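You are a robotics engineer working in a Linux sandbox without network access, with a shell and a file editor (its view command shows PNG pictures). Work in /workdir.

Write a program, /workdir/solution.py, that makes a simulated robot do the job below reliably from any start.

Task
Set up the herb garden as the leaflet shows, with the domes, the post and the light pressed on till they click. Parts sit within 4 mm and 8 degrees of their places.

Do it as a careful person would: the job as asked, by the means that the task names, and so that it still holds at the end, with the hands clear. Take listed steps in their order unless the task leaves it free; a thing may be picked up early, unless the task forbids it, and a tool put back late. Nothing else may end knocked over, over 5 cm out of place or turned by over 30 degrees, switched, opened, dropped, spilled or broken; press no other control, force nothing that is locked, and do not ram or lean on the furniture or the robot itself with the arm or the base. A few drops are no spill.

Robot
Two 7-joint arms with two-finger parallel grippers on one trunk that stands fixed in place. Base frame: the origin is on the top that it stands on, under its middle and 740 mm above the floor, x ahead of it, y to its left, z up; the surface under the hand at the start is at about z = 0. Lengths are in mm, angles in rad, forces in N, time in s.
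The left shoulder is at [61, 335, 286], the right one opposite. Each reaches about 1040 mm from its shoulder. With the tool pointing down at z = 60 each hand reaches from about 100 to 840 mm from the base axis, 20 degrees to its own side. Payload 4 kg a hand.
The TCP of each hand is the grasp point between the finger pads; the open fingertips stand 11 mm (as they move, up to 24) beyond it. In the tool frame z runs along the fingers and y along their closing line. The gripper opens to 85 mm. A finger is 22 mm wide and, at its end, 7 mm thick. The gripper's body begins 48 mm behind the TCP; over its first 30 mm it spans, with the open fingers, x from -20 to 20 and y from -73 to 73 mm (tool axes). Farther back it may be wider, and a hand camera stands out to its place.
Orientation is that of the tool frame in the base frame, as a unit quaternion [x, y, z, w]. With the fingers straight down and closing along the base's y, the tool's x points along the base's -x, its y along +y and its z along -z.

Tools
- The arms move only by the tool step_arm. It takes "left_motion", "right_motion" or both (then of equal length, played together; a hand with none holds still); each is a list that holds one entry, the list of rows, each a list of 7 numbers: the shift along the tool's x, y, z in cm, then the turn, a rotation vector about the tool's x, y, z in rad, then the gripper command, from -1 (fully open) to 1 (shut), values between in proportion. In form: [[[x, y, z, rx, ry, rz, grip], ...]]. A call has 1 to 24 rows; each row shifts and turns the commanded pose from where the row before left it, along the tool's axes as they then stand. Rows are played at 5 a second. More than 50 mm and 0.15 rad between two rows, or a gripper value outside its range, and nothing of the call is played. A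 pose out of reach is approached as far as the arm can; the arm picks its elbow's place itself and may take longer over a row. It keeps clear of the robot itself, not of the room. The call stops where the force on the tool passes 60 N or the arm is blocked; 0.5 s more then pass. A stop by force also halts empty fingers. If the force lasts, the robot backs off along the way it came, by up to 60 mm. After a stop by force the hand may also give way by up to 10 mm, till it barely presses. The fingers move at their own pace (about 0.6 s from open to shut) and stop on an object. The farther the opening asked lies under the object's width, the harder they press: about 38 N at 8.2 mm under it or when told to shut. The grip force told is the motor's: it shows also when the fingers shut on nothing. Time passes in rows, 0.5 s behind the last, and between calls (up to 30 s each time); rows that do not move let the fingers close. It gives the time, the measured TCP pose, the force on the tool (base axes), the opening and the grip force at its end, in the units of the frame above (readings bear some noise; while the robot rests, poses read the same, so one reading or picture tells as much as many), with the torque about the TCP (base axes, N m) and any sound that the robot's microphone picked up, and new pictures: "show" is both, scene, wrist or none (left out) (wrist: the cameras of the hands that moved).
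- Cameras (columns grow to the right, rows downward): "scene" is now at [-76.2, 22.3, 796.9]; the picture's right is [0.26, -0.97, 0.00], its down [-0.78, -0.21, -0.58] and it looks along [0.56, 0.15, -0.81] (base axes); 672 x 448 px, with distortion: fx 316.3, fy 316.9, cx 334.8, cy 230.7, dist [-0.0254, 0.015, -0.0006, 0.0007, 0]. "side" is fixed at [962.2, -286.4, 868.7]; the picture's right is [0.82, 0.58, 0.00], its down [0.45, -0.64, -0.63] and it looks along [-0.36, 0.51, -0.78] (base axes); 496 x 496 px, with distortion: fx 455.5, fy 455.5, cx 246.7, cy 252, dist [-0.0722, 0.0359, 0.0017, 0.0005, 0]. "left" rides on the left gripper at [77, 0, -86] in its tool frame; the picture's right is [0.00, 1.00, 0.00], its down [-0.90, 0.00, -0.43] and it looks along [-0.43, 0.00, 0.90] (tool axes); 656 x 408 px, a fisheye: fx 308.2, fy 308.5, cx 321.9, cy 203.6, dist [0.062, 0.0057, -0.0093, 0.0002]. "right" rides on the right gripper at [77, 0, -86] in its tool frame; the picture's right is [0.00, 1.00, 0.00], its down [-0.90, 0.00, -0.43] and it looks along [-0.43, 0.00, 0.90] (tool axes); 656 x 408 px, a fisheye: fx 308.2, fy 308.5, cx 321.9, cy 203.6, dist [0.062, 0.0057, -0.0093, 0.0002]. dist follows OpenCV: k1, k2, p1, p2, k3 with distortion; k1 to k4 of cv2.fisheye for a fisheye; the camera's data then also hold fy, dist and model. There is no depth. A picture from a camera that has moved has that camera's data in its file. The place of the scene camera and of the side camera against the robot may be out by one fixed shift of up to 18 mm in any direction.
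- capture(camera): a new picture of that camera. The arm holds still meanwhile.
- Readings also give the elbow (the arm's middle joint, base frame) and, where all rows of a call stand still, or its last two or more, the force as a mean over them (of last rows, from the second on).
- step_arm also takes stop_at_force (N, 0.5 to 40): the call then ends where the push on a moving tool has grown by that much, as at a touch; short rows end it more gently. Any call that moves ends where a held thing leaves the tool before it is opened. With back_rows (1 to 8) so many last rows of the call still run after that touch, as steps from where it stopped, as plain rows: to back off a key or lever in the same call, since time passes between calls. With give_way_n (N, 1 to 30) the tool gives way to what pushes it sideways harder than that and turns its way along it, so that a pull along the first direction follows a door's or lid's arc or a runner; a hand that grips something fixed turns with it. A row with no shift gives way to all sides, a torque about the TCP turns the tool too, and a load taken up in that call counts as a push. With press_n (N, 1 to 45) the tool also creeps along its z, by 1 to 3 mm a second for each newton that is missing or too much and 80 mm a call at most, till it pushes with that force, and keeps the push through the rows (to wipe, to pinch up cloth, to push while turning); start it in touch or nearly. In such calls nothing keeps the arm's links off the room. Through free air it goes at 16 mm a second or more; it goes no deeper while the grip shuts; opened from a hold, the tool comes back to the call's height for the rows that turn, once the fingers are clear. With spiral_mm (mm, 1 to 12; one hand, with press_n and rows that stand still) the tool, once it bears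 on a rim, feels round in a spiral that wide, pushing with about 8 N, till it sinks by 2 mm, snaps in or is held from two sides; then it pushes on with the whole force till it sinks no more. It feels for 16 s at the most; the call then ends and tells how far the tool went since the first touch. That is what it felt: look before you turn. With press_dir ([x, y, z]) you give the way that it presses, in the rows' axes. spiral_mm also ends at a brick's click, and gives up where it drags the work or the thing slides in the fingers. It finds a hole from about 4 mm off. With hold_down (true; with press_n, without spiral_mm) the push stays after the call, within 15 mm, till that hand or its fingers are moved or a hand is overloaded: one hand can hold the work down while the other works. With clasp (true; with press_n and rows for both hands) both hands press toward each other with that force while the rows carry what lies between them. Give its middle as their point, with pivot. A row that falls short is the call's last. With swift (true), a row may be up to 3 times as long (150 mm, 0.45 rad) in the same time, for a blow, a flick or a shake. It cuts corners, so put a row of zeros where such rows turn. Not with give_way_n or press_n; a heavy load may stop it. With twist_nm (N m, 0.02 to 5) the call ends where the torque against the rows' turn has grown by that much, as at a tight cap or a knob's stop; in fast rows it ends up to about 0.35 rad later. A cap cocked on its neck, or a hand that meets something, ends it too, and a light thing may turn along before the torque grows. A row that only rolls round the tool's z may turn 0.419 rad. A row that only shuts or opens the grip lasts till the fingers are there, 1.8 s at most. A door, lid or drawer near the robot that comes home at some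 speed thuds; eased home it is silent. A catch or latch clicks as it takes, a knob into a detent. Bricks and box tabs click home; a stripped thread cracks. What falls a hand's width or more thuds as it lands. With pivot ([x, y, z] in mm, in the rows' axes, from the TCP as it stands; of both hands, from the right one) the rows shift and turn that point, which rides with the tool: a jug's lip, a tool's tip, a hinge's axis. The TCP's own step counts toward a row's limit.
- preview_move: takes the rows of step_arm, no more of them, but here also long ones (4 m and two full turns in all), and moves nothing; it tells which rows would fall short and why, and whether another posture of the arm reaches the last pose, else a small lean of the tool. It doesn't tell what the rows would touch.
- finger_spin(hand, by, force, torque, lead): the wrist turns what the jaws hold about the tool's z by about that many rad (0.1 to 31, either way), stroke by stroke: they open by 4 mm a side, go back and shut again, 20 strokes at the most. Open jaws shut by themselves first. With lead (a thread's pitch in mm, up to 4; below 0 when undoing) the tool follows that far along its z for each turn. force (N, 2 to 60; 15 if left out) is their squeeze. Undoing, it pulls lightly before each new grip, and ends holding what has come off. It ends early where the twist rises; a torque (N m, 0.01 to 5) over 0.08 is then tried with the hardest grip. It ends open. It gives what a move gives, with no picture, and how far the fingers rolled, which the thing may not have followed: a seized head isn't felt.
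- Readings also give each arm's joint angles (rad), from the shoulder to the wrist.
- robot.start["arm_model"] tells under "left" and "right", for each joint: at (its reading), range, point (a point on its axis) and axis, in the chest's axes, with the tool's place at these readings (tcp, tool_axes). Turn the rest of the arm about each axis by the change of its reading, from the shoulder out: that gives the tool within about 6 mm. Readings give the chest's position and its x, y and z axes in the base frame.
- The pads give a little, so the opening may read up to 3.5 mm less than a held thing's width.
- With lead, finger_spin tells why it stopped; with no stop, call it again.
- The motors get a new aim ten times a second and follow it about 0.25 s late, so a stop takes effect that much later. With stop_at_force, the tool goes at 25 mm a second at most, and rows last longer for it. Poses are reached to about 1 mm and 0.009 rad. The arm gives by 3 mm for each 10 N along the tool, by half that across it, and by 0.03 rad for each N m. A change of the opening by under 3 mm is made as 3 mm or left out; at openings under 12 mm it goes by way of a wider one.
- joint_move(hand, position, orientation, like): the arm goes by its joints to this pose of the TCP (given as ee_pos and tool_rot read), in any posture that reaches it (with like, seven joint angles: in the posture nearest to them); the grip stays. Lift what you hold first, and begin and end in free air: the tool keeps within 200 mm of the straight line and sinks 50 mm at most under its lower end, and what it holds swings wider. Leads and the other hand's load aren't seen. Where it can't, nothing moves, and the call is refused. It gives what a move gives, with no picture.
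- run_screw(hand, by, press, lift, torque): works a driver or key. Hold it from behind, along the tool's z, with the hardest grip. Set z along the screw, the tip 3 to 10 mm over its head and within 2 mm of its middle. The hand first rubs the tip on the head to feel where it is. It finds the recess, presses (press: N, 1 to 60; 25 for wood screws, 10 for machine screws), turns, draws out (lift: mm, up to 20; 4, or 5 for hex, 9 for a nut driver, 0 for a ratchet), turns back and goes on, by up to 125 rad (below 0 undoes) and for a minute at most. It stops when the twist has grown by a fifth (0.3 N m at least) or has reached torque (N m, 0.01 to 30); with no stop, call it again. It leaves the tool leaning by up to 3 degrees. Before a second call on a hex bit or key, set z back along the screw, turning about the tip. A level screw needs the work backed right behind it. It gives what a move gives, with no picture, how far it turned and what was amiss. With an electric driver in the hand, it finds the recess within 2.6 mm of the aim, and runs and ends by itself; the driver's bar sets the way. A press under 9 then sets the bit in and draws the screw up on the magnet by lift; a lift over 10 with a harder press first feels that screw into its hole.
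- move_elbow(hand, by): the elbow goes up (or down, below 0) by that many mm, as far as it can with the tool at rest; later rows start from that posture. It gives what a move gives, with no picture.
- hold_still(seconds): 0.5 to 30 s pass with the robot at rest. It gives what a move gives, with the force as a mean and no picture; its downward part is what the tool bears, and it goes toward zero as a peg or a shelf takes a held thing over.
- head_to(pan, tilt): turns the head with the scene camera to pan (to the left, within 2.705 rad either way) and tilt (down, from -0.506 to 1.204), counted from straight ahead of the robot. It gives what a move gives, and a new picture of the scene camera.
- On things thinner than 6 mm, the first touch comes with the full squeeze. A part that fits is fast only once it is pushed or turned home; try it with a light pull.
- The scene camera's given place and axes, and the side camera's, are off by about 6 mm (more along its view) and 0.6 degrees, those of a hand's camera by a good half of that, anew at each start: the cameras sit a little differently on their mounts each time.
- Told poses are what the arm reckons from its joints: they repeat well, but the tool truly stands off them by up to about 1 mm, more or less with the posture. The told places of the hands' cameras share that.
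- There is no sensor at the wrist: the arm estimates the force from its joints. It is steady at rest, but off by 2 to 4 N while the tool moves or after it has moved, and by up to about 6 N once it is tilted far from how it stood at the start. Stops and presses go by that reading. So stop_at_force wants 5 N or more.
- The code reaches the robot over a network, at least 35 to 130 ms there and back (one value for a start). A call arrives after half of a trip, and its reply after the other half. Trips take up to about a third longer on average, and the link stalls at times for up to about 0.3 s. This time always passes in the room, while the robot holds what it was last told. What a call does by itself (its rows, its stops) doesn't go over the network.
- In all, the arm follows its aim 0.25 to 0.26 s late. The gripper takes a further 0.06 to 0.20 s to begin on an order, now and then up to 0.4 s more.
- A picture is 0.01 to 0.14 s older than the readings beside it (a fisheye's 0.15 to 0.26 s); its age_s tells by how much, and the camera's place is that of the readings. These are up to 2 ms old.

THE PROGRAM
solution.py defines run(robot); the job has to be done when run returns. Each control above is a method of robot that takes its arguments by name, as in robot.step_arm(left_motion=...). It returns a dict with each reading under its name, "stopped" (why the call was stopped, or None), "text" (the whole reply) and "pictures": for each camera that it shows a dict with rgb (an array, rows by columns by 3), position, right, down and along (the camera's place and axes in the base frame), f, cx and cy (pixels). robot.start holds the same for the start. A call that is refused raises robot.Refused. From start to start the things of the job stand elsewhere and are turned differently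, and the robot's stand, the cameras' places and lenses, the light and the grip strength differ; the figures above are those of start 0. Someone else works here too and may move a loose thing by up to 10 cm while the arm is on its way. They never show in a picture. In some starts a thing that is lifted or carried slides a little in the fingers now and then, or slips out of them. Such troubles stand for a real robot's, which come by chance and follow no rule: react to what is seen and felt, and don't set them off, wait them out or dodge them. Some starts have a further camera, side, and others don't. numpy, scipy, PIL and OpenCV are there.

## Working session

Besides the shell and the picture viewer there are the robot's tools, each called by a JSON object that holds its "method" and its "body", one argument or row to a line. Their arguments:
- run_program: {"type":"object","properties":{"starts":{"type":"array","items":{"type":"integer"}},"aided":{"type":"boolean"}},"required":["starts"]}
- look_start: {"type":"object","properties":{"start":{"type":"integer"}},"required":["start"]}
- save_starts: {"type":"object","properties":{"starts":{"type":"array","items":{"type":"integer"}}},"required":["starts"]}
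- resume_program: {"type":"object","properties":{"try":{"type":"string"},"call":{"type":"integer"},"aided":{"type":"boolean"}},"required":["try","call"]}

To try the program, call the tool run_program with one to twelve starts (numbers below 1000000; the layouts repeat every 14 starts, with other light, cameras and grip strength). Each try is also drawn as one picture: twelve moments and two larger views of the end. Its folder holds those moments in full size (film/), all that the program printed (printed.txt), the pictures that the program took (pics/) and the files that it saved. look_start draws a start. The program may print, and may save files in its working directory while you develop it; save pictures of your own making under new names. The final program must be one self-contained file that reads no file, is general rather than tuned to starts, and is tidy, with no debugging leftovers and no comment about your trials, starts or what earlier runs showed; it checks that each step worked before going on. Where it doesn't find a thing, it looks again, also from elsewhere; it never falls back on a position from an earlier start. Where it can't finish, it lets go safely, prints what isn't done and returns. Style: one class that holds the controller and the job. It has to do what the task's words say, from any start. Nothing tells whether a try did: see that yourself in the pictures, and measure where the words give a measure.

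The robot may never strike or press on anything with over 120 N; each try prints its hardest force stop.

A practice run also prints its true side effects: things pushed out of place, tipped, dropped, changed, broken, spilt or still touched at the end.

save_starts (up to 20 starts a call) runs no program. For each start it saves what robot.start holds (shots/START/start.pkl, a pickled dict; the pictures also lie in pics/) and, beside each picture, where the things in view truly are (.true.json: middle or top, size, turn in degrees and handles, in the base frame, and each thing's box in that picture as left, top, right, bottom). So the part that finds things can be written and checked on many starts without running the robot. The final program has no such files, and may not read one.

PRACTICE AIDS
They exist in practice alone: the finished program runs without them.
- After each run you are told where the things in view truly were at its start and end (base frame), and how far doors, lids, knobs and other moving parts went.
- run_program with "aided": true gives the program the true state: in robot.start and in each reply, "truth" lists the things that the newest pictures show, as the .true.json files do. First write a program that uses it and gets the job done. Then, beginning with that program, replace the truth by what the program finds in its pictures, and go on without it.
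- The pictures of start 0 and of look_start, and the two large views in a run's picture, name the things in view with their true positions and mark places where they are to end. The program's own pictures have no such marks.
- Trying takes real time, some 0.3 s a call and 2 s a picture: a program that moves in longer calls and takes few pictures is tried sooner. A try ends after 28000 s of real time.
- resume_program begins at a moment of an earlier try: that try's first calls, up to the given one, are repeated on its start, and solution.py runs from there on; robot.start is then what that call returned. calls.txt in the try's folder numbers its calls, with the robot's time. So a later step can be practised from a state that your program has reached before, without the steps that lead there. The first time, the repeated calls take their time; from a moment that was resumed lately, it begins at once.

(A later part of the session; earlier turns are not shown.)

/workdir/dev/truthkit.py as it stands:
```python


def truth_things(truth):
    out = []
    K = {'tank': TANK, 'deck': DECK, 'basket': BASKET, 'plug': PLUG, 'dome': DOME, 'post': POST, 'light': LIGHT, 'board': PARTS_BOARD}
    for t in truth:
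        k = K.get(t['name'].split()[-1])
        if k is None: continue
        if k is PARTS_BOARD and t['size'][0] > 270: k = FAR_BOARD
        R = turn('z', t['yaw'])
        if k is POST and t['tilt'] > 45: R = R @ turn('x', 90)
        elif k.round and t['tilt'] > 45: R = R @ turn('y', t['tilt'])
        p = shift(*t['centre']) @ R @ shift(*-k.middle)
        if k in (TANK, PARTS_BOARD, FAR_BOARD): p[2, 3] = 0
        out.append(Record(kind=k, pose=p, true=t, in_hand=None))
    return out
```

```bash
cd /workdir; cat dev/src/e_plan.py dev/src/d2_fit.py
```

```text
    # ------------------------------------------------------------ choosing grips

    def usable_grips(self, part):
        """The grips of a kind of part whose open fingers come in without touching the part itself."""
        if part.name not in self.grip_lists:
            itself = [Record(kind=part, pose=np.eye(4))]
            wide = np.array([grip.wide for grip in part.grips])
            tools = np.array([grip.tool for grip in part.grips])
            gap = np.zeros(len(tools))
            for opening in np.unique(wide):
                chosen, points = wide == opening, hand_points(opening)
                gap[chosen] = np.min([self.gaps(tools[chosen] @ shift(z=-back), points, itself, 3.0)
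                                      for back in (0, 15, 35)], 0)
            self.grip_lists[part.name] = [grip for grip, room in zip(part.grips, gap) if room > 1.0]
        return self.grip_lists[part.name]

    def reach_cost(self, tools, lift, things):
        """What it costs the arm to come to the tool poses along the fingers and from above."""
        joints, miss = self.solve(tools)
        cost = self.strain(joints, miss) + self.distrust(tools)
        for other in (tools, tools @ shift(z=-APPROACH), shift(z=lift) @ tools):
            alive = np.isfinite(cost)
            if alive.any():
                reached, miss = self.solve(other[alive], joints[alive])
                cost[alive] = np.maximum(cost[alive], self.strain(reached, miss))
                cost[alive] += np.where(self.arm_room(reached, things) < 10, np.inf, 0)
        return cost

    def rate(self, thing, tools, grips, lift, releasing=False):
        """What it costs to have the hand on the thing at the tool poses; infinite where it can't be."""
        openings = np.array([min(grip.width + 12, grip.wide) if releasing else grip.wide for grip in grips])
        sizes = np.c_[openings, [grip.width for grip in grips]]
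        _, first, same = np.unique(np.c_[np.round(tools[:, :3].reshape(-1, 12), 2) + 0.0, sizes], axis=0,
                                   return_index=True, return_inverse=True)
        tools, sizes = tools[first], sizes[first]
        things = self.obstacles(thing)
        cost = self.reach_cost(tools, lift, things)
        for opening, width in np.unique(sizes, axis=0):
            alive = np.flatnonzero(np.isfinite(cost) & (sizes == [opening, width]).all(1))
            wide, shut = hand_points(opening), hand_points(width)
            for points, way, least in ((wide, lambda at: at, 0.7), (shut, lambda at: at, 0.7),
                                       (wide, lambda at: shift(z=8) @ at, 2.0),
                                       (wide, lambda at: at @ shift(z=-25), 2.0),
                                       (wide, lambda at: at @ shift(z=-APPROACH), 4.0),
                                       (shut, lambda at: shift(z=lift / 2) @ at, 2.0),
                                       (shut, lambda at: shift(z=lift) @ at, 4.0)):
                if len(alive):
                    room = self.room(way(tools[alive]), points, things)
                    cost[alive] += np.where(room < least, np.inf, (least > 1) * 0.7 * np.maximum(9 - room, 0))
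                    alive = alive[room >= least]
        return cost[same.ravel()]

    def release_height(self, grip, pose, floor):
        """How far above the pose a thing must be let go for the fingers to stay over the floor."""
        lowest = apply(pose @ grip.hold, skin(finger_solids(grip.width)[::3], 3.0))[..., 2].min(-1)
        return np.maximum(floor + 2 - lowest, 0)

    def fitting_costs(self, thing, grips, seats):
        """For each grip, the cost of fitting the thing with it and the best of the seat's equal poses."""
        floor = seats[0][2, 3] + thing.kind.ledge
        tools = np.concatenate([shift(z=self.release_height(grip, seats[0], floor)) @ seats @ grip.hold
                                for grip in grips])
        cost = self.rate(thing, tools, [grip for grip in grips for _ in seats], thing.kind.lead, True)
        cost = cost.reshape(len(grips), -1) + 0.5 * np.abs(self.elbow_up(tools)[:, 6]).reshape(len(grips), -1)
        return cost.min(1), cost.argmin(1)

    def picking_costs(self, thing, pose, grips):
        tools = pose @ np.array([grip.tool for grip in grips])
        return (self.rate(thing, tools, grips, LIFT) + [grip.cost for grip in grips]
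                + 0.5 * np.abs(self.elbow_up(tools)[:, 6]) + lean(tools @ turn("x", 180)) / 25)

    def plan(self, thing):
        """A grip that leads to a free seat, or else one that leads to a spot where the thing can be gripped anew."""
        seats = self.free_poses(thing.kind)
        grips = self.usable_grips(thing.kind)
        costs = self.picking_costs(thing, thing.pose, grips)
        takes = [(cost, grip) for cost, grip in zip(costs, grips) if np.isfinite(cost)]
        if not takes:
            raise Setback("no grip reaches the " + thing.kind.name)
        direct = [(cost, grip) for cost, grip in takes if grip.fits]
        if direct:
            fitting, which = self.fitting_costs(thing, [grip for _, grip in direct], seats)
            total = fitting + [cost for cost, _ in direct]
            best = total.argmin()
            if np.isfinite(total[best]):
                return Record(grip=direct[best][1], seat=which[best], spot=None, cost=total[best])
        return self.plan_spot(thing, seats, takes)

    def plan_or_none(self, thing):
        try:
            return self.plan(thing)
        except Setback:
            return None

    def plan_clearing(self, thing):
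        """A loose neighbour that keeps the hand from a thing, and a grip to take that one away with."""
        others = self.placed(thing, *self.garden(), *self.of_kind(*SCENERY))
        gaps = [self.gaps(thing.pose[None], thing.kind.skin, [other], 80.0)[0] for other in others]
        near = [(others[i], others[i].pose) for i in np.argsort(gaps) if gaps[i] < 80]
        needed = []
        for count, (other, _) in enumerate(near):
            other.pose = None
            if self.plan_or_none(thing):
                needed = near[count::-1]
                break
        for other, pose in near:
            other.pose = pose
        for other, _ in needed:
            plan = self.plan_or_none(other)
            if plan:
                return other, plan.grip
        return None

    def touch_points(self, thing, way, on_top):
        """Where the fingertips can move a thing from: behind it, or on its top, the middle first."""
        part, body = thing.kind, apply(thing.pose, thing.kind.skin)
        middle = apply(thing.pose, [part.middle * [1, 0.3, 1]])[0]
        if on_top:
            lengthwise = thing.pose[:2, np.ptp(part.corners, 0).argmax()]
            spots = middle[:2] + np.outer([0] if part.round else sorted(HOLES, key=abs), lengthwise)
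            return [(*spot, body[np.linalg.norm(body[:, :2] - spot, axis=1) < 40, 2].max() + 3) for spot in spots]
        spot = middle + way * (((body - middle) @ way).min() - 19)
        floors = np.nan_to_num(self.bare_height(spot + circle(14, 0)))
        return [(*spot[:2], max(body[:, 2].min(), floors.max()) + 4)]

    def plan_stroke(self, thing, way, length, on_top):
        """Where the shut fingers start and end a stroke that slides a thing that far, if the arm can make one."""
        heading, tilt = (grid.ravel() for grid in np.meshgrid(AROUND, [0, 15, 30, 45, 58]))
        fingers = [Record(width=0.0, wide=0.0)] * len(tilt)
        for x, y, z in self.touch_points(thing, way, on_top):
            starts = pointing(x, y, z + tilt / 6, heading, tilt) @ shift(z=-fingertip(0.0))
            ends = shift(*(length if on_top else length + 10) * way) @ starts
            cost = self.rate(None, starts, fingers, LIFT) + self.rate(thing, ends, fingers, LIFT) + tilt / 5
            if np.isfinite(cost).any():
                return starts[cost.argmin()], ends[cost.argmin()], on_top
        return None

    def plan_nudge(self, thing):
        """A stroke that leaves a thing where the hand can take it, or else nearer to that.

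        A round thing is pushed from behind if it can be, any other is drawn along by its top. A light that leans on
        the edge of the far board can be drawn up onto it.
        """
        part = thing.kind
        others = self.obstacles(thing, *self.of_kind(FAR_BOARD) * bool(part is LIGHT and lean(thing.pose) > 2))
        middle, options, strokes = apply(thing.pose, [part.middle])[0], [], []
        least = np.clip(self.gaps(shift(z=3) @ thing.pose[None], part.skin, others)[0] - 1, -2.5, 0)
        for way, length in product(turn("z", AROUND)[:, :3, 0], (25, 50, 90, 140)):
            track = shift(*np.outer(way, np.linspace(10, length, 8)) + [[0], [0], [3]]) @ thing.pose
            room, end = self.gaps(track, part.skin, others, 60.0), middle + length * way
            if room.min() > least and self.inland(end) > min(self.inland(middle), 50):
                too_far = max(np.linalg.norm(end - self.shoulder) - 0.9 * self.links.sum(), 0)
                options.append((length / 8 - room[-1] + too_far + 10 * self.chance.random(), way, length))
        options.sort(key=lambda option: option[0])
        for on_top, (_, way, length) in product([False, True] if part.round else [True], options):
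            stroke = self.plan_stroke(thing, way, length, on_top)
            if stroke:
                strokes.append(stroke)
                after = shift(*length * way) @ thing.pose
                if np.isfinite(self.picking_costs(thing, after, self.usable_grips(part))).any():
                    return stroke
        if not strokes:
            raise Setback("no grip reaches the " + part.name)
        return strokes[0]

    def rough_costs(self, spots, floors, grips, slack=0.0):
        """For each spot and grip, a quick estimate of the cost that leaves out what stands around."""
        if len(grips) > 1 and len(spots) * len(grips) > 20000:
            return np.hstack([self.rough_costs(spots, floors, half, slack)
                              for half in (grips[:len(grips) // 2], grips[len(grips) // 2:])])
        tools = spots[:, None] @ np.array([grip.hold for grip in grips])
        lowest = np.transpose([(column[:, 2, :3] @ hand_points(grip.width).T).min(1) + column[:, 2, 3]
                               for column, grip in zip(tools.swapaxes(0, 1), grips)])
        clear = lowest > floors[:, None] + 0.5 - slack
        cost = np.full(clear.shape, np.inf)
        if clear.any():
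            joints = self.elbow_up(tools[clear])
            miss = np.linalg.norm((self.forward(joints)[0] - tools[clear])[:, :3, 3], axis=1)
            cost[clear] = (self.strain(joints, miss / 5) + self.crossing(joints) + np.abs(joints[:, 6])
                           + lean(tools[clear] @ turn("x", 180)) / 25)
        return cost

    @staticmethod
    def sorts(part, grips):
        """A number for each grip; those that differ only by a turn of a round part about its axis share one."""
        if not part.round:
            return np.arange(len(grips))
        return np.unique(np.round([grip.hold[2] for grip in grips], 2) + 0.0, axis=0, return_inverse=True)[1].ravel()

    def plan_spot(self, thing, seats, takes):
        """The best spot to set the thing down on with one of the grips, on the way to a grip that can fit it.

        Further changes of grip count for more with each one that the thing has been through.
        """
        grips = self.usable_grips(thing.kind)
        spots, floors, spot_costs = self.free_spots(thing, 200000 // len(grips))
        fits = np.array([grip.fits for grip in grips])
        to_go = np.full(len(grips), np.inf)
        to_go[fits] = self.fitting_costs(thing, [grip for grip in grips if grip.fits], seats)[0]
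        if not (np.isfinite(to_go).any() and len(spots)):
            raise Setback("no way to bring the " + thing.kind.name + " to its seat")
        table = self.rough_costs(spots, floors, grips) + [grip.cost for grip in grips]
        sorts = self.sorts(thing.kind, grips)
        for _ in range(3):
            by_spot = (table + (spot_costs + (table + to_go).min(1))[:, None]).min(0)
            by_spot = np.where(sorts[:, None] == sorts, by_spot, np.inf).min(1)
            to_go = np.minimum(to_go, REGRIP_COST * (1 + thing.set_downs) + by_spot)
        if len(takes) > 1:
            numbers, best = [grips.index(grip) for _, grip in takes], {}
            for i in np.argsort(by_spot[numbers] + [cost for cost, _ in takes]):
                best.setdefault(sorts[numbers[i]], takes[i])
            takes = list(best.values())[:12]
        spins = turn("z", AROUND if thing.kind.round else [0])
        poses = (spots[:, None] @ spins).reshape(-1, 4, 4)
        spot_of = np.arange(len(poses)) // len(spins)
        so_far = spot_costs[spot_of, None] + [cost for cost, _ in takes]
        rough = (so_far + self.rough_costs(poses, floors[spot_of], [grip for _, grip in takes], 4.0)
                 + (table + to_go).min(1)[spot_of, None])
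        order, plans, onward = np.argsort(rough, None)[:min(np.isfinite(rough).sum(), 1200)], [], {}
        for first in range(0, len(order), 60):
            pose, take = np.unravel_index(order[first:first + 60], rough.shape)
            used = [takes[i][1] for i in take]
            drops = [self.release_height(grip, poses[i], floors[spot_of[i]] - 1) for i, grip in zip(pose, used)]
            tools = shift(z=drops) @ poses[pose] @ np.array([grip.hold for grip in used])
            cost = so_far[pose, take] + self.rate(thing, tools, used, LIFT, True)
            for i in np.flatnonzero(np.isfinite(cost))[:10]:
                spot = spot_of[pose[i]]
                if spot not in onward:
                    likely = np.argsort(table[spot] + to_go)[:24 if thing.kind.round else 8]
                    picking = self.picking_costs(thing, spots[spot], [grips[j] for j in likely])
                    onward[spot] = (picking + to_go[likely]).min()
                plans.append(Record(grip=used[i], seat=None, spot=poses[pose[i]], cost=cost[i] + onward[spot]))
            if plans and min(plan.cost for plan in plans) < rough[pose[-1], take[-1]] + 10:
                break
        if not any(np.isfinite(plan.cost) for plan in plans):
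            raise Setback("no spot to set the " + thing.kind.name + " down")
        return min(plans, key=lambda plan: plan.cost)

    def free_spots(self, thing, most):
        """Resting poses on bare table or board with room around them, with the height of each floor and a cost."""
        found, others = [], self.obstacles(thing)
        if self.crowded not in (None, thing) and not self.crowded.seated and self.crowded.pose is not None:
            others.append(Record(kind=ELBOW_ROOM, pose=shift(*self.crowded.pose[:2, 3])))
        for (number, rest), _ in product(enumerate(thing.kind.rests), range(5)):
            x, y, heading = self.chance.uniform([200, -120, 0], [960, 360, 360], (4000, 3)).T
            places, body = shift(x, y, 0) @ turn("z", heading), apply(rest, thing.kind.skin)
            foot = body[body[:, 2] < 3]
            foot = thinned(foot, 1 + len(foot) / 8)
            rim = np.vstack([foot + (30 if thing.kind is POST or number else 10) * unit(foot * [1, 1, 0]), foot])
            height = self.bare_height(apply(places, rim))
            level = height[:, np.abs(rim[:, 0]) < 50].min(1) >= height.max(1)
            floors = height[level].max(1)
            places = shift(z=floors) @ places[level]
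            room = np.minimum(self.gaps(shift(z=40) @ places, thinned(body, 15.0), others, 40.0),
                              4 * self.gaps(shift(z=9) @ places, rim, others, 10.0))
            way = sum(np.linalg.norm(places[:, :2, 3] - other.pose[:2, 3], axis=1) for other in (thing, self.tank))
            cost = way / 100 + (40 - room) / 4 + 10 * number + np.maximum(130 - self.inland(places[:, :3, 3]), 0) / 10
            kept = np.flatnonzero(room > 20)[:most // len(thing.kind.rests) // 5]
            found.append((places[kept] @ rest, floors[kept], cost[kept]))
        return map(np.concatenate, zip(*found))

    # ------------------------------------------------------------ fitting models to pictures

    def in_sight(self, view, thing, points):
        """Which of a thing's points the view shows."""
        eye = view.camera[:3, 3]
        seen = sample(view.clear, project(view, points)) > 0.99
        for other in [thing] + [other for other in self.things if other is not thing and other.pose is not None]:
            way, middle = points[seen] - eye, apply(other.pose, [other.kind.middle])[0] - eye
            if len(way) and np.linalg.norm(np.cross(unit(way), middle), axis=1).min() < other.kind.radius:
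                seen[seen] = ~blocked(eye, points[seen], other.kind.solids, other.pose)
        return seen

    def match_edges(self, view, thing, reach):
        """Looks across each visible edge of the model, `reach` mm either way, for the picture's edge."""
        edges, eye = thing.kind.edges, view.camera[:3, 3]
        way = edges.points - apply(inverse(thing.pose), [eye])[0]
        first, second = (edges.first * way).sum(1) < 0, (edges.second * way).sum(1) < 0
        index = np.flatnonzero((first != second) | (first & edges.sharp))
        index = index[self.in_sight(view, thing, apply(thing.pose, edges.points[index]))]
        if len(index) < 4:
            return None
        points, axes = apply(thing.pose, edges.points[index]), thing.pose[:3, :3].T
        pixels = project(view, points)
        slopes = np.stack([project(view, points + 0.1 * step) - pixels for step in np.eye(3)], -1) / 0.1
        along = np.einsum("nab,nb->na", slopes, edges.along[index] @ axes)
        across = unit(along[:, ::-1] * [1, -1])
        pull = np.einsum("na,nab->nb", across, slopes)
        outward = np.where((pull * ((edges.first + edges.second)[index] @ axes)).sum(1) < 0, -1.0, 1.0)[:, None]
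        across, pull = across * outward, pull * outward
        span = np.maximum(reach * np.linalg.norm(pull, axis=1), 2.0)[:, None]
        steps = np.arange(-np.ceil(span.max()) - 3, np.ceil(span.max()) + 3.1, 0.5)
        line = pixels[:, None] + steps[:, None] * across[:, None]
        band = line[:, :, None] + np.array([-0.3, 0, 0.3])[:, None] * along[:, None, None]
        change = np.linalg.norm(gaussian_filter1d(np.sqrt(sample(view.image, band).mean(2)), 1.6, 1, order=1), axis=2)
        leaving = np.zeros_like(change)
        for colour in set(edges.colour[index]) - {""}:
            chosen = edges.colour[index] == colour
            share = sample(view.shares[colour], line[chosen]) / 255
            leaving[chosen] = np.maximum(-10 * gaussian_filter1d(share, 4.0, 1, order=1), 0)
        strength = change / (change + 0.15) * (0.4 + leaving) * (sample(view.clear, line) > 0.99)
        peaks = (change >= np.roll(change, 1, 1)) & (change > np.roll(change, -1, 1)) & (np.abs(steps) <= span)
        merit = peaks * strength * np.exp(-(steps / span) ** 2)
        row, best = np.arange(len(index)), np.clip(merit.argmax(1), 1, len(steps) - 2)
        before, at, after = (change[row, best + step] for step in (-1, 0, 1))
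        offset = steps[best] + 0.25 * np.clip((before - after) / np.minimum(before - 2 * at + after, -1e-6), -1, 1)
        return Record(index=index, points=points, pull=pull, offset=offset, span=span[:, 0],
                      strength=(peaks * strength)[row, best], outline=(first != second)[index],
                      length=np.minimum(np.linalg.norm(along, axis=1), 8.0) / 8)

    def fit(self, things, views, spreads, reaches, frames=None, mount=False):
        """Moves the things, and with `mount` the camera on the hand, till their edges meet those in the views.

        `spreads` tell how far each thing is expected to shift (mm) and turn (degrees) along the axes of its frame.
        Things that share a single spread move as one body.
        """
        def leverage(found, frame):
            pull = found.pull @ frame[:3, :3]
            return np.c_[pull, np.cross(apply(inverse(frame), found.points), pull)]

        frames = frames or [shift(*apply(thing.pose, [thing.kind.middle])[0]) for thing in things]
        numbers = np.minimum(np.arange(len(things)), len(spreads) - 1)
        starts = [thing.pose for thing in things]
        scale = np.r_[1.0, 1.0, 1.0, np.radians([1, 1, 1])]
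        prior = np.diag(1 / (np.vstack([spreads, MOUNT_SPREAD]) * scale).ravel() ** 2)
        state = np.zeros((len(spreads) + 1, 6))
        mounted = self.mount
        for reach in reaches:
            slopes, offsets, weights, widths = [np.empty((0, state.size))], [[]], [[]], [[]]
            for number, thing in zip(numbers, things):
                for view in views:
                    found = self.match_edges(view, thing, reach)
                    if found:
                        block = np.zeros((len(found.index),) + state.shape)
                        block[:, number] = leverage(found, frames[number])
                        if mount:
                            block[:, -1] = -leverage(found, view.camera)
                        slopes.append(block.reshape(len(block), -1))
                        offsets.append(found.offset)
                        weights.append(found.strength * found.length)
                        widths.append(found.span)
            slopes, offsets, weights, widths = map(np.concatenate, (slopes, offsets, weights, widths))
            step = np.zeros(state.size)
            for share in (1.0, 0.6, 0.4, 0.3, 0.3):
                width = np.maximum(share * widths, 0.7)
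                weighted = slopes.T * weights / (1 + ((offsets - slopes @ step) / width) ** 2) ** 2 / (0.6 + width) ** 2
                step = np.linalg.solve(weighted @ slopes + prior, weighted @ offsets - prior @ state.ravel())
            state += step.reshape(state.shape)
            moves = motion(state[:, :3], state[:, 3:])
            for number, thing, start in zip(numbers, things, starts):
                thing.pose = frames[number] @ moves[number] @ inverse(frames[number]) @ start
            if mount:
                self.mount = mounted @ moves[-1]
                for view in views:
                    view.camera = view.told @ self.mount

    def agreement(self, things, views):
        """From 0 to 1, how well the views bear out the things' outlines and colours, and how much they show."""
        met = shown = 0.0
        for thing, view in product(things, views):
            found = self.match_edges(view, thing, 2.5)
            if found:
                weight = found.length * np.where(found.outline, 1.0, 0.45)
                close = np.exp(-(found.offset / found.span) ** 2)
                full = 0.42 if thing.kind is POST and lean(thing.pose) < 30 else 0.6  # upright, it mirrors the table
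                met += (weight * close * np.minimum(found.strength / full, 1)).sum()
                shown += weight.sum()
        return met / (shown + 1), shown
```

```bash
cd /workdir; python - <<'E'
import glob,re,collections
import numpy as np
D=collections.defaultdict(list)
for f in sorted(glob.glob('runs/0[2-4]*_start*/log.txt')):
    if int(f[5:8])<27: continue
    for l in open(f):
        m=re.match(r'\s*[\d.]+ garden (.*)',l)
        if m:
            it=re.findall(r'(\w+) ([\d.]+)/(\d+)',m.group(1))
            for k,a,s in it:
                D[k,len(it)>=13].append((float(a),int(s),f[5:-8],len(it)))
for k,v in sorted(D.items()):
    w=sorted(x for x in v if x[1]>30)
    print(k,len(v),len(w),'median shown',np.median([x[1] for x in v]),w[:5])
E
cat dev/src/d1_look.py dev/src/b3_colour.py; grep -n "review\|garden" runs/040_start113/log.txt | tail -8 | cut -c1-260
```

```text
('basket', False) 29 15 median shown 35.0 [(0.65, 42, '034_start93', 10), (0.74, 81, '029_start60', 8), (0.74, 111, '029_start60', 8), (0.75, 112, '034_start93', 10), (0.76, 95, '034_start88', 5)]
('basket', True) 168 114 median shown 33.5 [(0.22, 40, '040_start113', 13), (0.48, 31, '040_start101', 13), (0.48, 35, '033_start85', 13), (0.51, 31, '034_start90', 13), (0.53, 36, '040_start113', 13)]
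('deck', False) 76 76 median shown 320.0 [(0.75, 293, '031_start69', 2), (0.75, 297, '031_start72', 2), (0.75, 339, '034_start91', 2), (0.76, 204, '028_start61', 11), (0.76, 321, '031_start71', 2)]
('deck', True) 56 56 median shown 202.5 [(0.71, 132, '031_start72', 13), (0.73, 161, '031_start69', 13), (0.73, 223, '029_start52', 13), (0.75, 224, '028_start61', 13), (0.75, 240, '032_start73', 13)]
('dome', False) 17 15 median shown 46.0 [(0.57, 78, '034_start93', 10), (0.6, 43, '030_start67', 11), (0.6, 44, '030_start67', 11), (0.61, 56, '030_start67', 11), (0.62, 57, '028_start61', 11)]
('dome', True) 168 168 median shown 58.0 [(0.23, 70, '040_start113', 13), (0.44, 56, '034_start90', 13), (0.48, 74, '033_start85', 13), (0.51, 54, '031_start72', 13), (0.54, 54, '040_start101', 13)]
('light', True) 56 56 median shown 274.5 [(0.48, 271, '040_start112', 13), (0.53, 234, '031_start71', 13), (0.53, 278, '040_start111', 13), (0.54, 274, '032_start75', 13), (0.55, 251, '032_start73', 13)]
('plug', False) 21 0 median shown 0.0 []
('plug', True) 168 0 median shown 0.0 []
('post', True) 56 56 median shown 79.0 [(0.59, 85, '031_start72', 13), (0.63, 50, '033_start84', 13), (0.64, 41, '027_start50', 13), (0.64, 45, '028_start61', 13), (0.66, 49, '032_start75', 13)]
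('tank', False) 77 77 median shown 177.0 [(0.6, 158, '029_start52', 2), (0.61, 184, '034_start89', 2), (0.62, 199, '027_start42', 2), (0.64, 120, '030_start66', 11), (0.64, 131, '030_start60', 2)]
('tank', True) 56 56 median shown 157.5 [(0.55, 121, '030_start65', 13), (0.57, 161, '029_start52', 13), (0.6, 189, '031_start69', 13), (0.62, 122, '027_start50', 13), (0.63, 111, '032_start79', 13)]

    # ------------------------------------------------------------ taking pictures

    def look(self):
        self.wait(0.5)
        if self.held:
            self.held.pose = self.tool() @ self.held.in_hand
        picture = self.listen(self.robot.capture(camera="left"))["pictures"]["left"]
        self.note_bias(picture)
        return self.make_view(picture, self.tool(), self.width())

    def look_from(self, tools):
        """Views from those of the tool poses that the arm gets to."""
        views = []
        for tool in tools:
            try:
                self.travel(tool)
            except Setback:
                self.rise()
            views.append(self.look())
            if self.held:
                views[-1].clear *= shadow(views[-1], self.held.kind.solids, self.held.pose, 5) == 0
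        return views

    def vantages(self, point, count, away=170.0):
        """Tool poses from which the camera sees a point from sides as different as can be."""
        heading, tilt = (grid.ravel() for grid in np.meshgrid(np.arange(0, 360, 30), [-15, 0, 20, 40, 55]))
        tools = np.concatenate([pointing(*point, heading, tilt) @ shift(z=-away - more) for more in (0, 70, 140)])
        joints, miss = self.solve(tools)
        things, eyes = self.hazards(), apply(tools, [CAMERA])[:, 0]
        cost = (self.strain(joints, miss) + self.crossing(joints) + np.linalg.norm(eyes - point, axis=1) / 30
                + np.tile(tilt, 3) / 15)
        points = self.moving_points(0.0, 40.0, 85.0)
        room = np.min([self.room(shift(z=up) @ tools, points, things) for up in (0, 40, 80, 120)], 0)
        cost[(room < 20) | (self.arm_room(joints, things) < 15)] = np.inf
        for thing in self.obstacles():
            if min(distance(body, apply(inverse(thing.pose), [point]), 15.0)[0] for body in thing.kind.solids) > 10:
                cost += 15 * np.array([blocked(eye, [point], thing.kind.solids, thing.pose)[0] for eye in eyes])
        ways, chosen, at = unit(eyes - point), [], self.joints()
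        while len(chosen) < count and np.isfinite(cost).any():
            chosen.append(np.argmin(cost + 1.5 * np.abs(joints - at).max(1)))
            cost = cost + 25 * np.exp((ways @ ways[chosen[-1]] - 1) / 0.15)
            at = joints[chosen[-1]]
        return tools[chosen]

    def make_view(self, picture, tool, width):
        told = motion(picture["position"], rotvec(np.c_[picture["right"], picture["down"], picture["along"]]))
        lens = Record(centre=np.array([picture["cx"], picture["cy"]]), focal=np.array([picture["f"], picture["fy"]]),
                      curve=np.r_[picture["dist"][::-1], 1.0])
        view = Record(told=told, lens=lens, tool=tool, width=width, plain=picture["rgb"])
        self.develop(view)
        return view

    def develop(self, view):
        """Balances a view's colours, and marks the pixels that neither the fingers nor the lens's rim hide."""
        view.camera = view.told @ self.mount
        view.image = cv2.GaussianBlur((view.plain * self.gain).astype(np.float32), (0, 0), 0.6)
        view.shares = colour_shares(view.image)
        rows, columns = view.image.shape[:2]
        across, down = np.meshgrid(np.arange(columns), np.arange(rows))
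        aside = np.abs(across - view.lens.centre[0])
        inside = (np.hypot(aside, down - view.lens.centre[1]) < 0.525 * columns) & ((down < 0.9 * rows) | (aside < 35))
        fingers = shadow(view, finger_solids(view.width), view.tool, 3 if self.calibrated else 12)
        view.clear = (inside & (fingers == 0)).astype(np.float32)

    def balance(self, views):
        """Sets the colour gains by the table's wood."""
        floor = np.stack(np.meshgrid(np.arange(150, 1000, 10), np.arange(-20, 380, 10), 0), -1).reshape(-1, 3)
        colours = np.vstack([sample(view.image, pixels)[sample(view.clear, pixels) > 0.99]
                             for view in views for pixels in [project(view, floor)]]) / self.gain + 1
        tints = np.log(colours[:, ::2] / colours[:, 1:2])
        tint = np.array([0.22, -0.3])
        for reach in (0.2, 0.15, 0.1, 0.08, 0.08, 0.08):
            wood = (np.linalg.norm(tints - tint, axis=1) < reach) & (colours[:, 1] > np.median(colours[:, 1]) * 0.7)
            tint = np.median(tints[wood], 0)
        self.gain = np.exp([0.12 - tint[0], 0, -0.23 - tint[1]]) * 110 / np.median(colours[wood, 1])


# Each colour's log red/green, log blue/green and log green, how the first two follow the third, and the spreads.
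PALETTE = {"wood": ([0.115, -0.215, 4.7], [-0.08, 0.10], [0.035, 0.045, 0.45]),
           "green": ([-0.215, -0.19, 4.2], [0.0, 0.03], [0.04, 0.055, 0.5]),
           "brown": ([0.37, -0.27, 3.15], [0.0, -0.06], [0.10, 0.10, 0.45]),
           "blue": ([-0.17, 0.045, 4.85], [0.0, 0.0], [0.035, 0.04, 0.3]),
           "white": ([-0.02, 0.01, 4.6], [-0.06, 0.05], [0.035, 0.04, 0.55]),
           "black": ([0.03, 0.03, 2.6], [0.0, 0.0], [0.11, 0.11, 0.38])}


def colour_shares(image):
    """For each colour, how likely each pixel of a white-balanced picture has it, from 0 to 255."""
    red, green, blue = cv2.split(np.log(image + 6))
    shares = {}
    for name, (middle, slope, spread) in PALETTE.items():
        light = green - middle[2]
        miss = (((red - green - middle[0] - slope[0] * light) / spread[0]) ** 2
                + ((blue - green - middle[1] - slope[1] * light) / spread[1]) ** 2 + (light / spread[2]) ** 2)
        shares[name] = (1 + miss / 8) ** -5
    total = sum(shares.values()) + 3e-4
    return {name: np.round(255 * share / total).astype(np.uint8) for name, share in shares.items()}


MOUNT_SPREAD = (4, 4, 4, 0.5, 0.5, 0.5)
FLAT = (8, 8, 0.05, 0.03, 0.03, 6)
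LOOSE = (8, 8, 4, 8, 8, 10)
IN_SEAT = (1.5, 1.5, 3, 2, 2, 2)
STEADY = (1.5, 1.5, 0.7, 0.05, 0.05, 0.3)
CELL = 5.0
GRID = np.stack(np.meshgrid(np.arange(70, 1180, CELL), np.arange(-140, 470, CELL), np.arange(0, 150, CELL),
                            indexing="ij"), -1).astype(np.float32)


def template(part, rest):
    """Pairs of points for a resting thing, one just inside it and one beside it, and the colour of the first."""
    coloured = [body for body in part.solids if body.colour]
    chance, corners = np.random.default_rng(0), apply(rest, np.vstack([body.corners for body in coloured]))
    inner = chance.uniform(corners.min(0), corners.max(0), (20000, 3))
    angle = chance.uniform(0, 2 * np.pi, len(inner))
    pairs = np.stack([inner, inner + (10 + part.radius / 20) * np.c_[np.cos(angle), np.sin(angle), 0 * angle]], 1)
    depth = np.array([distance(body, apply(inverse(rest), inner), 20.0) for body in coloured])
    beside = np.min([distance(body, apply(inverse(rest), pairs[:, 1]), 20.0) for body in part.solids], 0)
    good = np.flatnonzero((depth.min(0) < -2) & (beside > 4) & (inner[:, 2] < 130))[:160]
    return pairs[good], np.array([list(PALETTE).index(body.colour) for body in coloured])[depth[:, good].argmin(0)]
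145: 409.0   follow v70 True agree 0.75->0.76/234 moved [-0.4  0.4 -0.5] 0.0 garden
152: 427.9   follow v71 True agree 0.73->0.77/235 moved [-0.6  0.7 -0.4] 0.1 garden
171: 490.5   follow v81 True agree 0.58->0.60/168 moved [-0.6 -0.2 -0.3] 0.0 garden
176: 503.8   follow v82 True agree 0.59->0.61/196 moved [ 0.3  0.3 -0.4] 0.3 garden
198: 630.5   follow v98 True agree 0.70->0.73/113 moved [1.  0.5 0. ] 0.0 garden
205: 646.0   follow v99 True agree 0.72->0.73/139 moved [ 0.4  0.3 -0.1] 0.0 garden
208: 663.1 garden tank 0.65/158 deck 0.85/216 post 0.82/90 light 0.59/242 basket 0.53/36 plug 0.00/0 dome 0.71/68 basket 0.74/35 plug 0.00/0 dome 0.73/69 basket 0.22/40 plug 0.00/0 dome 0.23/70
209: 663.1 review False
```

```bash
cd /workdir; cat dev/kit.py dev/ed.py; cat dev/inj_drag.py; ls dev | tr '\n' ' '; ls runs/040_start113 | tr '\n' ' ' | cut -c1-900; sed -n 205,222p runs/040_start113/log.txt | cut -c1-220
```

```text
import time,pickle,sys,json,glob,os
_P=sorted(glob.glob('/workdir/dev/src/*.py'))
_src=''.join(open(f).read() for f in _P)+open('/workdir/dev/truthkit.py').read()
open('/tmp/_all.py','w').write(_src); exec(compile(_src,'/tmp/_all.py','exec'))
np.set_printoptions(precision=2,suppress=True,linewidth=170)
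def new(st):
    st=dict(st); st['pictures']={'left':{'position':apply(motion(st['left_ee_pos'],Rotation.from_quat(st['left_tool_rot']).as_rotvec()),[CAMERA])[0]}}
    return HerbGarden(Record(start=st))
def loadrun(d,names):
    st=pickle.load(open(d+'/start.pkl','rb')) if os.path.exists(d+'/start.pkl') else pickle.load(open('/workdir/shots/3/start.pkl','rb'))
    g=new(st); g.views=[]; recs=[]
    for n in names:
        r=pickle.load(open(f'{d}/{n}.pkl','rb')); p=r['pictures']['left']
        if 'tool' in r: tool=r['tool']
        else:
            tool=np.eye(4); tool[:3,3]=r['pose'][0]; tool[:3,:3]=r['pose'][1]
        g.views.append(g.make_view(p,tool,r.get('w',85))); recs.append(r)
    return g,recs
def bgr(view): return (255*(np.clip(view.image[:,:,::-1]/255,0,1))**0.75).astype(np.uint8).copy()
STARTS=[28,29,30,31,32,33,34,35,39,40,41]
def survey(s,names=None,mount=True):
    d=f'/workdir/runs/015_start{s}'
    g,recs=loadrun(d,names or [f's{i}' for i in range(13)])
    if mount:
        m=np.load(d+'/mount.npy'); g.mount=m if m.shape==(4,4) else motion(m[:3],np.radians(m[3:])); g.calibrated=True
    g.balance(g.views)
    for v in g.views: g.develop(v)
    seen=[]
    for r in [pickle.load(open(d+'/start.pkl','rb'))]+recs:
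        for t in r['truth']:
            if not any(u['name']==t['name'] and np.linalg.norm(np.subtract(u['centre'],t['centre']))<15 for u in seen): seen.append(t)
    g.truth=truth_things(seen)
    return g

LAB={'wood':(90,160,210),'green':(40,140,40),'brown':(0,0,230),'blue':(255,160,0),'white':(255,255,255),'black':(120,0,120)}
def labels(v): return (sum(v.shares[k][...,None]*np.array(c) for k,c in LAB.items())*(.3+.7*v.clear[...,None])).astype(np.uint8)
def tile(ims,cols,out='/tmp/m.png'):
    ims=list(ims); H=max(i.shape[0] for i in ims); W=max(i.shape[1] for i in ims)
    ims=[np.pad(i,((0,H-i.shape[0]),(0,W-i.shape[1]),(0,0))) for i in ims]
    while len(ims)%cols: ims.append(np.zeros_like(ims[0]))
    cv2.imwrite(out,np.vstack([np.hstack(ims[i:i+cols]) for i in range(0,len(ims),cols)]))
def overlay(g,v,things,scale=1,crop=None,reach=2.5,found=True):
    im=bgr(v); o=np.zeros(2)
    if crop is not None:
        P=np.vstack([project(v,apply(t.pose,t.kind.corners)) for t in crop]); lo=np.clip(P.min(0)-12,0,[640,390]).astype(int); hi=np.clip(P.max(0)+12,lo+8,[656,408]).astype(int)
        im=im[lo[1]:hi[1],lo[0]:hi[0]]; o=lo
        if scale>20: scale=scale/max(im.shape[:2])
    im=cv2.resize(im,None,fx=scale,fy=scale,interpolation=cv2.INTER_CUBIC)
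    for t in things:
        f=g.match_edges(v,t,reach)
        if not f: continue
        px=project(v,f.points); n=unit(project(v,f.points+.1*unit(f.pull))-px)
        for p,nn,of,st,ol in zip(px,n,f.offset,f.strength,f.outline):
            q=lambda p: tuple(np.round(((p-o+.5)*scale-.5)*16).astype(int))
            cv2.circle(im,q(p),16,(0,0,255) if ol else (255,0,255),-1,cv2.LINE_AA,4)
            if found and st>.15: cv2.line(im,q(p),q(p+of*nn),(0,255,255),1,cv2.LINE_AA,4)
    return im
def twist(m): return np.r_[m[:3,3],np.degrees(rotvec(m))]
def yaw(p): return np.degrees(np.arctan2(p[1,0],p[0,0]))
def centre(t): return apply(t.pose,[t.kind.middle])[0]
def restore(d,n):
    r=pickle.load(open(f'{d}/v{n:03d}.pkl','rb')); st=r['state']
    g=new(pickle.load(open(d+'/start.pkl','rb')))
    g.mount,g.gain,g.table,g.reply,g.calibrated=st['mount'],st['gain'],st['table'],st['reply'],True
    for t,u in zip(g.things,st['things']):
        for k in ('pose','last','in_hand','seated','clicked','fell'): setattr(t,k,u.get(k))
    if len(st['things'])<16: g.things[-1].pose=shift(570,-2,0)
    g.held=g.things[st['held']] if st['held'] is not None else None
    for s,i in zip(g.seats,st['seats']): s.thing=g.things[i] if i is not None else None
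    g.grip=Record(**st['grip']) if st['grip'] else None; g.opening=st['opening']
    g.as_gripped=inverse(between(g.grip.hold,g.grip.tool,[0,.5,1] if apart(g.grip.hold,g.grip.tool)[1]>1 else [0])) if g.grip else None
    g.biases=[st['bias']] if 'bias' in st else [r['pictures']['left']['position']-apply(r['tool'],[CAMERA])[0]]
    return g,g.make_view(r['pictures']['left'],g.tool(),r['w']),r
def restore_plan(d,n):
    st=pickle.load(open(f'{d}/plan{n:03d}.pkl','rb'))
    g=new(pickle.load(open(d+'/start.pkl','rb')))
    g.mount,g.gain,g.table,g.reply,g.calibrated=st['mount'],st['gain'],st['table'],st['reply'],True
    for t,u in zip(g.things,st['things']):
        for k in ('pose','last','in_hand','seated','clicked','fell'): setattr(t,k,u.get(k))
    if len(st['things'])<16: g.things[-1].pose=shift(570,-2,0)
    g.held=g.things[st['held']] if st['held'] is not None else None
    for s,i in zip(g.seats,st['seats']): s.thing=g.things[i] if i is not None else None
    g.grip=Record(**st['grip']) if st['grip'] else None; g.opening=st['opening']; g.biases=[st.get('bias',np.zeros(3))]
    return g
def cut(f, a, b, new):
    p='/workdir/dev/src/'+f if '/' not in f else f; s=open(p).read(); i=s.index(a); j=s.index(b,i) if b else len(s)
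    open(p,'w').write(s[:i]+new+s[j:])
def sub(f, a, b):
    p='/workdir/dev/src/'+f if '/' not in f else f; s=open(p).read(); assert s.count(a)==1,(f,a,s.count(a)); open(p,'w').write(s.replace(a,b))

_choose = Dbg.choose
def choose(self, part):
    if part is BASKET: raise Stuck('enough')
    thing, plan = _choose(self, part)
    if part is LIGHT and not self.__dict__.get('forced'):
        self.forced = True; return thing, None
    return thing, plan
Dbg.choose = choose
Dbg.plan_clearing = lambda self, thing: None
def plan_stroke(self, thing, way, length):
    if length < 50 or way[0] > -0.8: return None
    heading, tilt = (grid.ravel() for grid in np.meshgrid(AROUND, [58]))
    fingers = [Record(width=0.0, wide=0.0)] * len(tilt)
    for x, y, z in sorted(self.touch_points(thing, way), key=lambda p: p[0]):
        starts = pointing(x, y, z + tilt / 6, heading, tilt) @ shift(z=-fingertip(0.0))
        ends = shift(*length * way) @ starts
        cost = self.rate(None, starts, fingers, LIFT) + self.rate(thing, ends, fingers, LIFT) + tilt / 5
        if np.isfinite(cost).any():
            print('stroke', x, y, z, way, length)
            return starts[cost.argmin()], ends[cost.argmin()]
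Dbg.plan_stroke = plan_stroke
ba.py ba2.py base.py dbg.py dims.py e1.py e2.py e3.py e4.py e5.py e6.py ed.py inj_chain.py inj_drag.py inj_room.py kit.py lg.sh m1.py m2.py m3.py meas.py mk.sh mont.py mount0.npy mount3.npy mv.py old_sift.py show.py src src_v1 src_v2 src_v3 src_v4 src_v5 src_v6 src_v7 src_v8 t1.py t10.py t11.py t12.py t13.py t14.py t15.py t16.py t17.py t18.py t19.py t2.py t20.py t21.py t22.py t23.py t24.py t25.py t26.py t27.py t28.py t29.py t3.py t30.py t31.py t32.py t33.py t34.py t35.py t36.py t37.py t38.py t4.py t5.py t6.py t7.py t8.py t9.py truthkit.py x1.py x2.py x3.py xbase.py xtail.py calls.txt film film.png log.txt pics plan012.pkl plan021.pkl plan027.pkl plan033.pkl plan039.pkl plan045.pkl plan051.pkl plan057.pkl plan062.pkl plan067.pkl plan072.pkl plan078.pkl plan083.pkl plan092.pkl printed.txt solution.py start.pkl v000.pkl v001.pkl v002.pkl v003.pkl v004.pkl v005.pkl v006.pkl v007.pkl v008.pkl v009.pkl v010.pkl v011.pkl v012.pkl v013.pkl v014.pkl v015.pkl v016.pkl v017.pkl v018.pkl v019.pkl v020.pkl v021.pkl v022.pkl v023.pkl v024.pkl v025.pkl v026.pkl v027.pkl v028.pkl v029.pkl v030.pkl v031.pkl v032.pkl v033.pkl v034.pkl v035.pkl v036.pkl v037.pkl v038.pkl v039.pkl v040.pkl v041.pkl v042.pkl v043.pkl v044.pkl v045.pkl v046.pkl v047.pkl v048.pkl v049.pkl v050.pkl v051.pkl v052.pkl v053.pkl v054.pkl v055.pkl v056.pkl v057.pkl v058.pkl v059.pkl v060.pkl v061.pkl v062.pkl v063.pkl v064.pkl v065.pkl v066.pkl v067.pkl v068.pkl v069.pkl v070.pkl v071.pkl v072.pkl v073
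 646.0   follow v99 True agree 0.72->0.73/139 moved [ 0.4  0.3 -0.1] 0.0 garden
 646.0   follow v99 True agree 0.52->0.81/142 moved [-1.6  0.  -2.9] 3.1 light at [545.3 204.2 241.1] tilt 3.0 yaw 104.0
 663.1   follow v102 True agree 0.66->0.66/1025 moved [ 0.1 -0.4 -0. ] 0.0 tank at [560.4 207.6  38.2] tilt 0.0 yaw 103.6
 663.1 garden tank 0.65/158 deck 0.85/216 post 0.82/90 light 0.59/242 basket 0.53/36 plug 0.00/0 dome 0.71/68 basket 0.74/35 plug 0.00/0 dome 0.73/69 basket 0.22/40 plug 0.00/0 dome 0.23/70
 663.1 review False
 691.4   follow v106 False agree 0.26->0.26/106 moved [0. 0. 0.] 0.0 basket at [575.6 211.   68.2] tilt 0.0 yaw 103.5
 691.4 find_missing 4 views up to v106 False ['lost', 'lost']
 772.4   follow v118 False agree 0.27->0.27/183 moved [0. 0. 0.] 0.0 basket at [575.6 211.   68.2] tilt 0.0 yaw 103.5
 772.4 find_missing 16 views up to v118 False ['lost', 'dome at [503.5 233.4 109.4] tilt 82.4 yaw -58.9']
 839.8   follow v124 False agree 0.28->0.28/227 moved [0. 0. 0.] 0.0 basket at [575.6 211.   68.2] tilt 0.0 yaw 103.5
 839.8 find_missing 22 views up to v124 False ['lost']
 911.3   follow v130 False agree 0.28->0.28/297 moved [0. 0. 0.] 0.0 basket at [575.6 211.   68.2] tilt 0.0 yaw 103.5
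 911.3 find_missing 28 views up to v130 False ['lost']
 982.1   follow v136 False agree 0.27->0.27/354 moved [0. 0. 0.] 0.0 basket at [575.6 211.   68.2] tilt 0.0 yaw 103.5
 982.1 find_missing 34 views up to v136 False ['lost']
 982.1   follow v136 False agree 0.27->0.27/354 moved [0. 0. 0.] 0.0 basket at [575.6 211.   68.2] tilt 0.0 yaw 103.5
 982.1 find_missing 34 views up to v136 False ['lost']
Stopping: not found: basket
```

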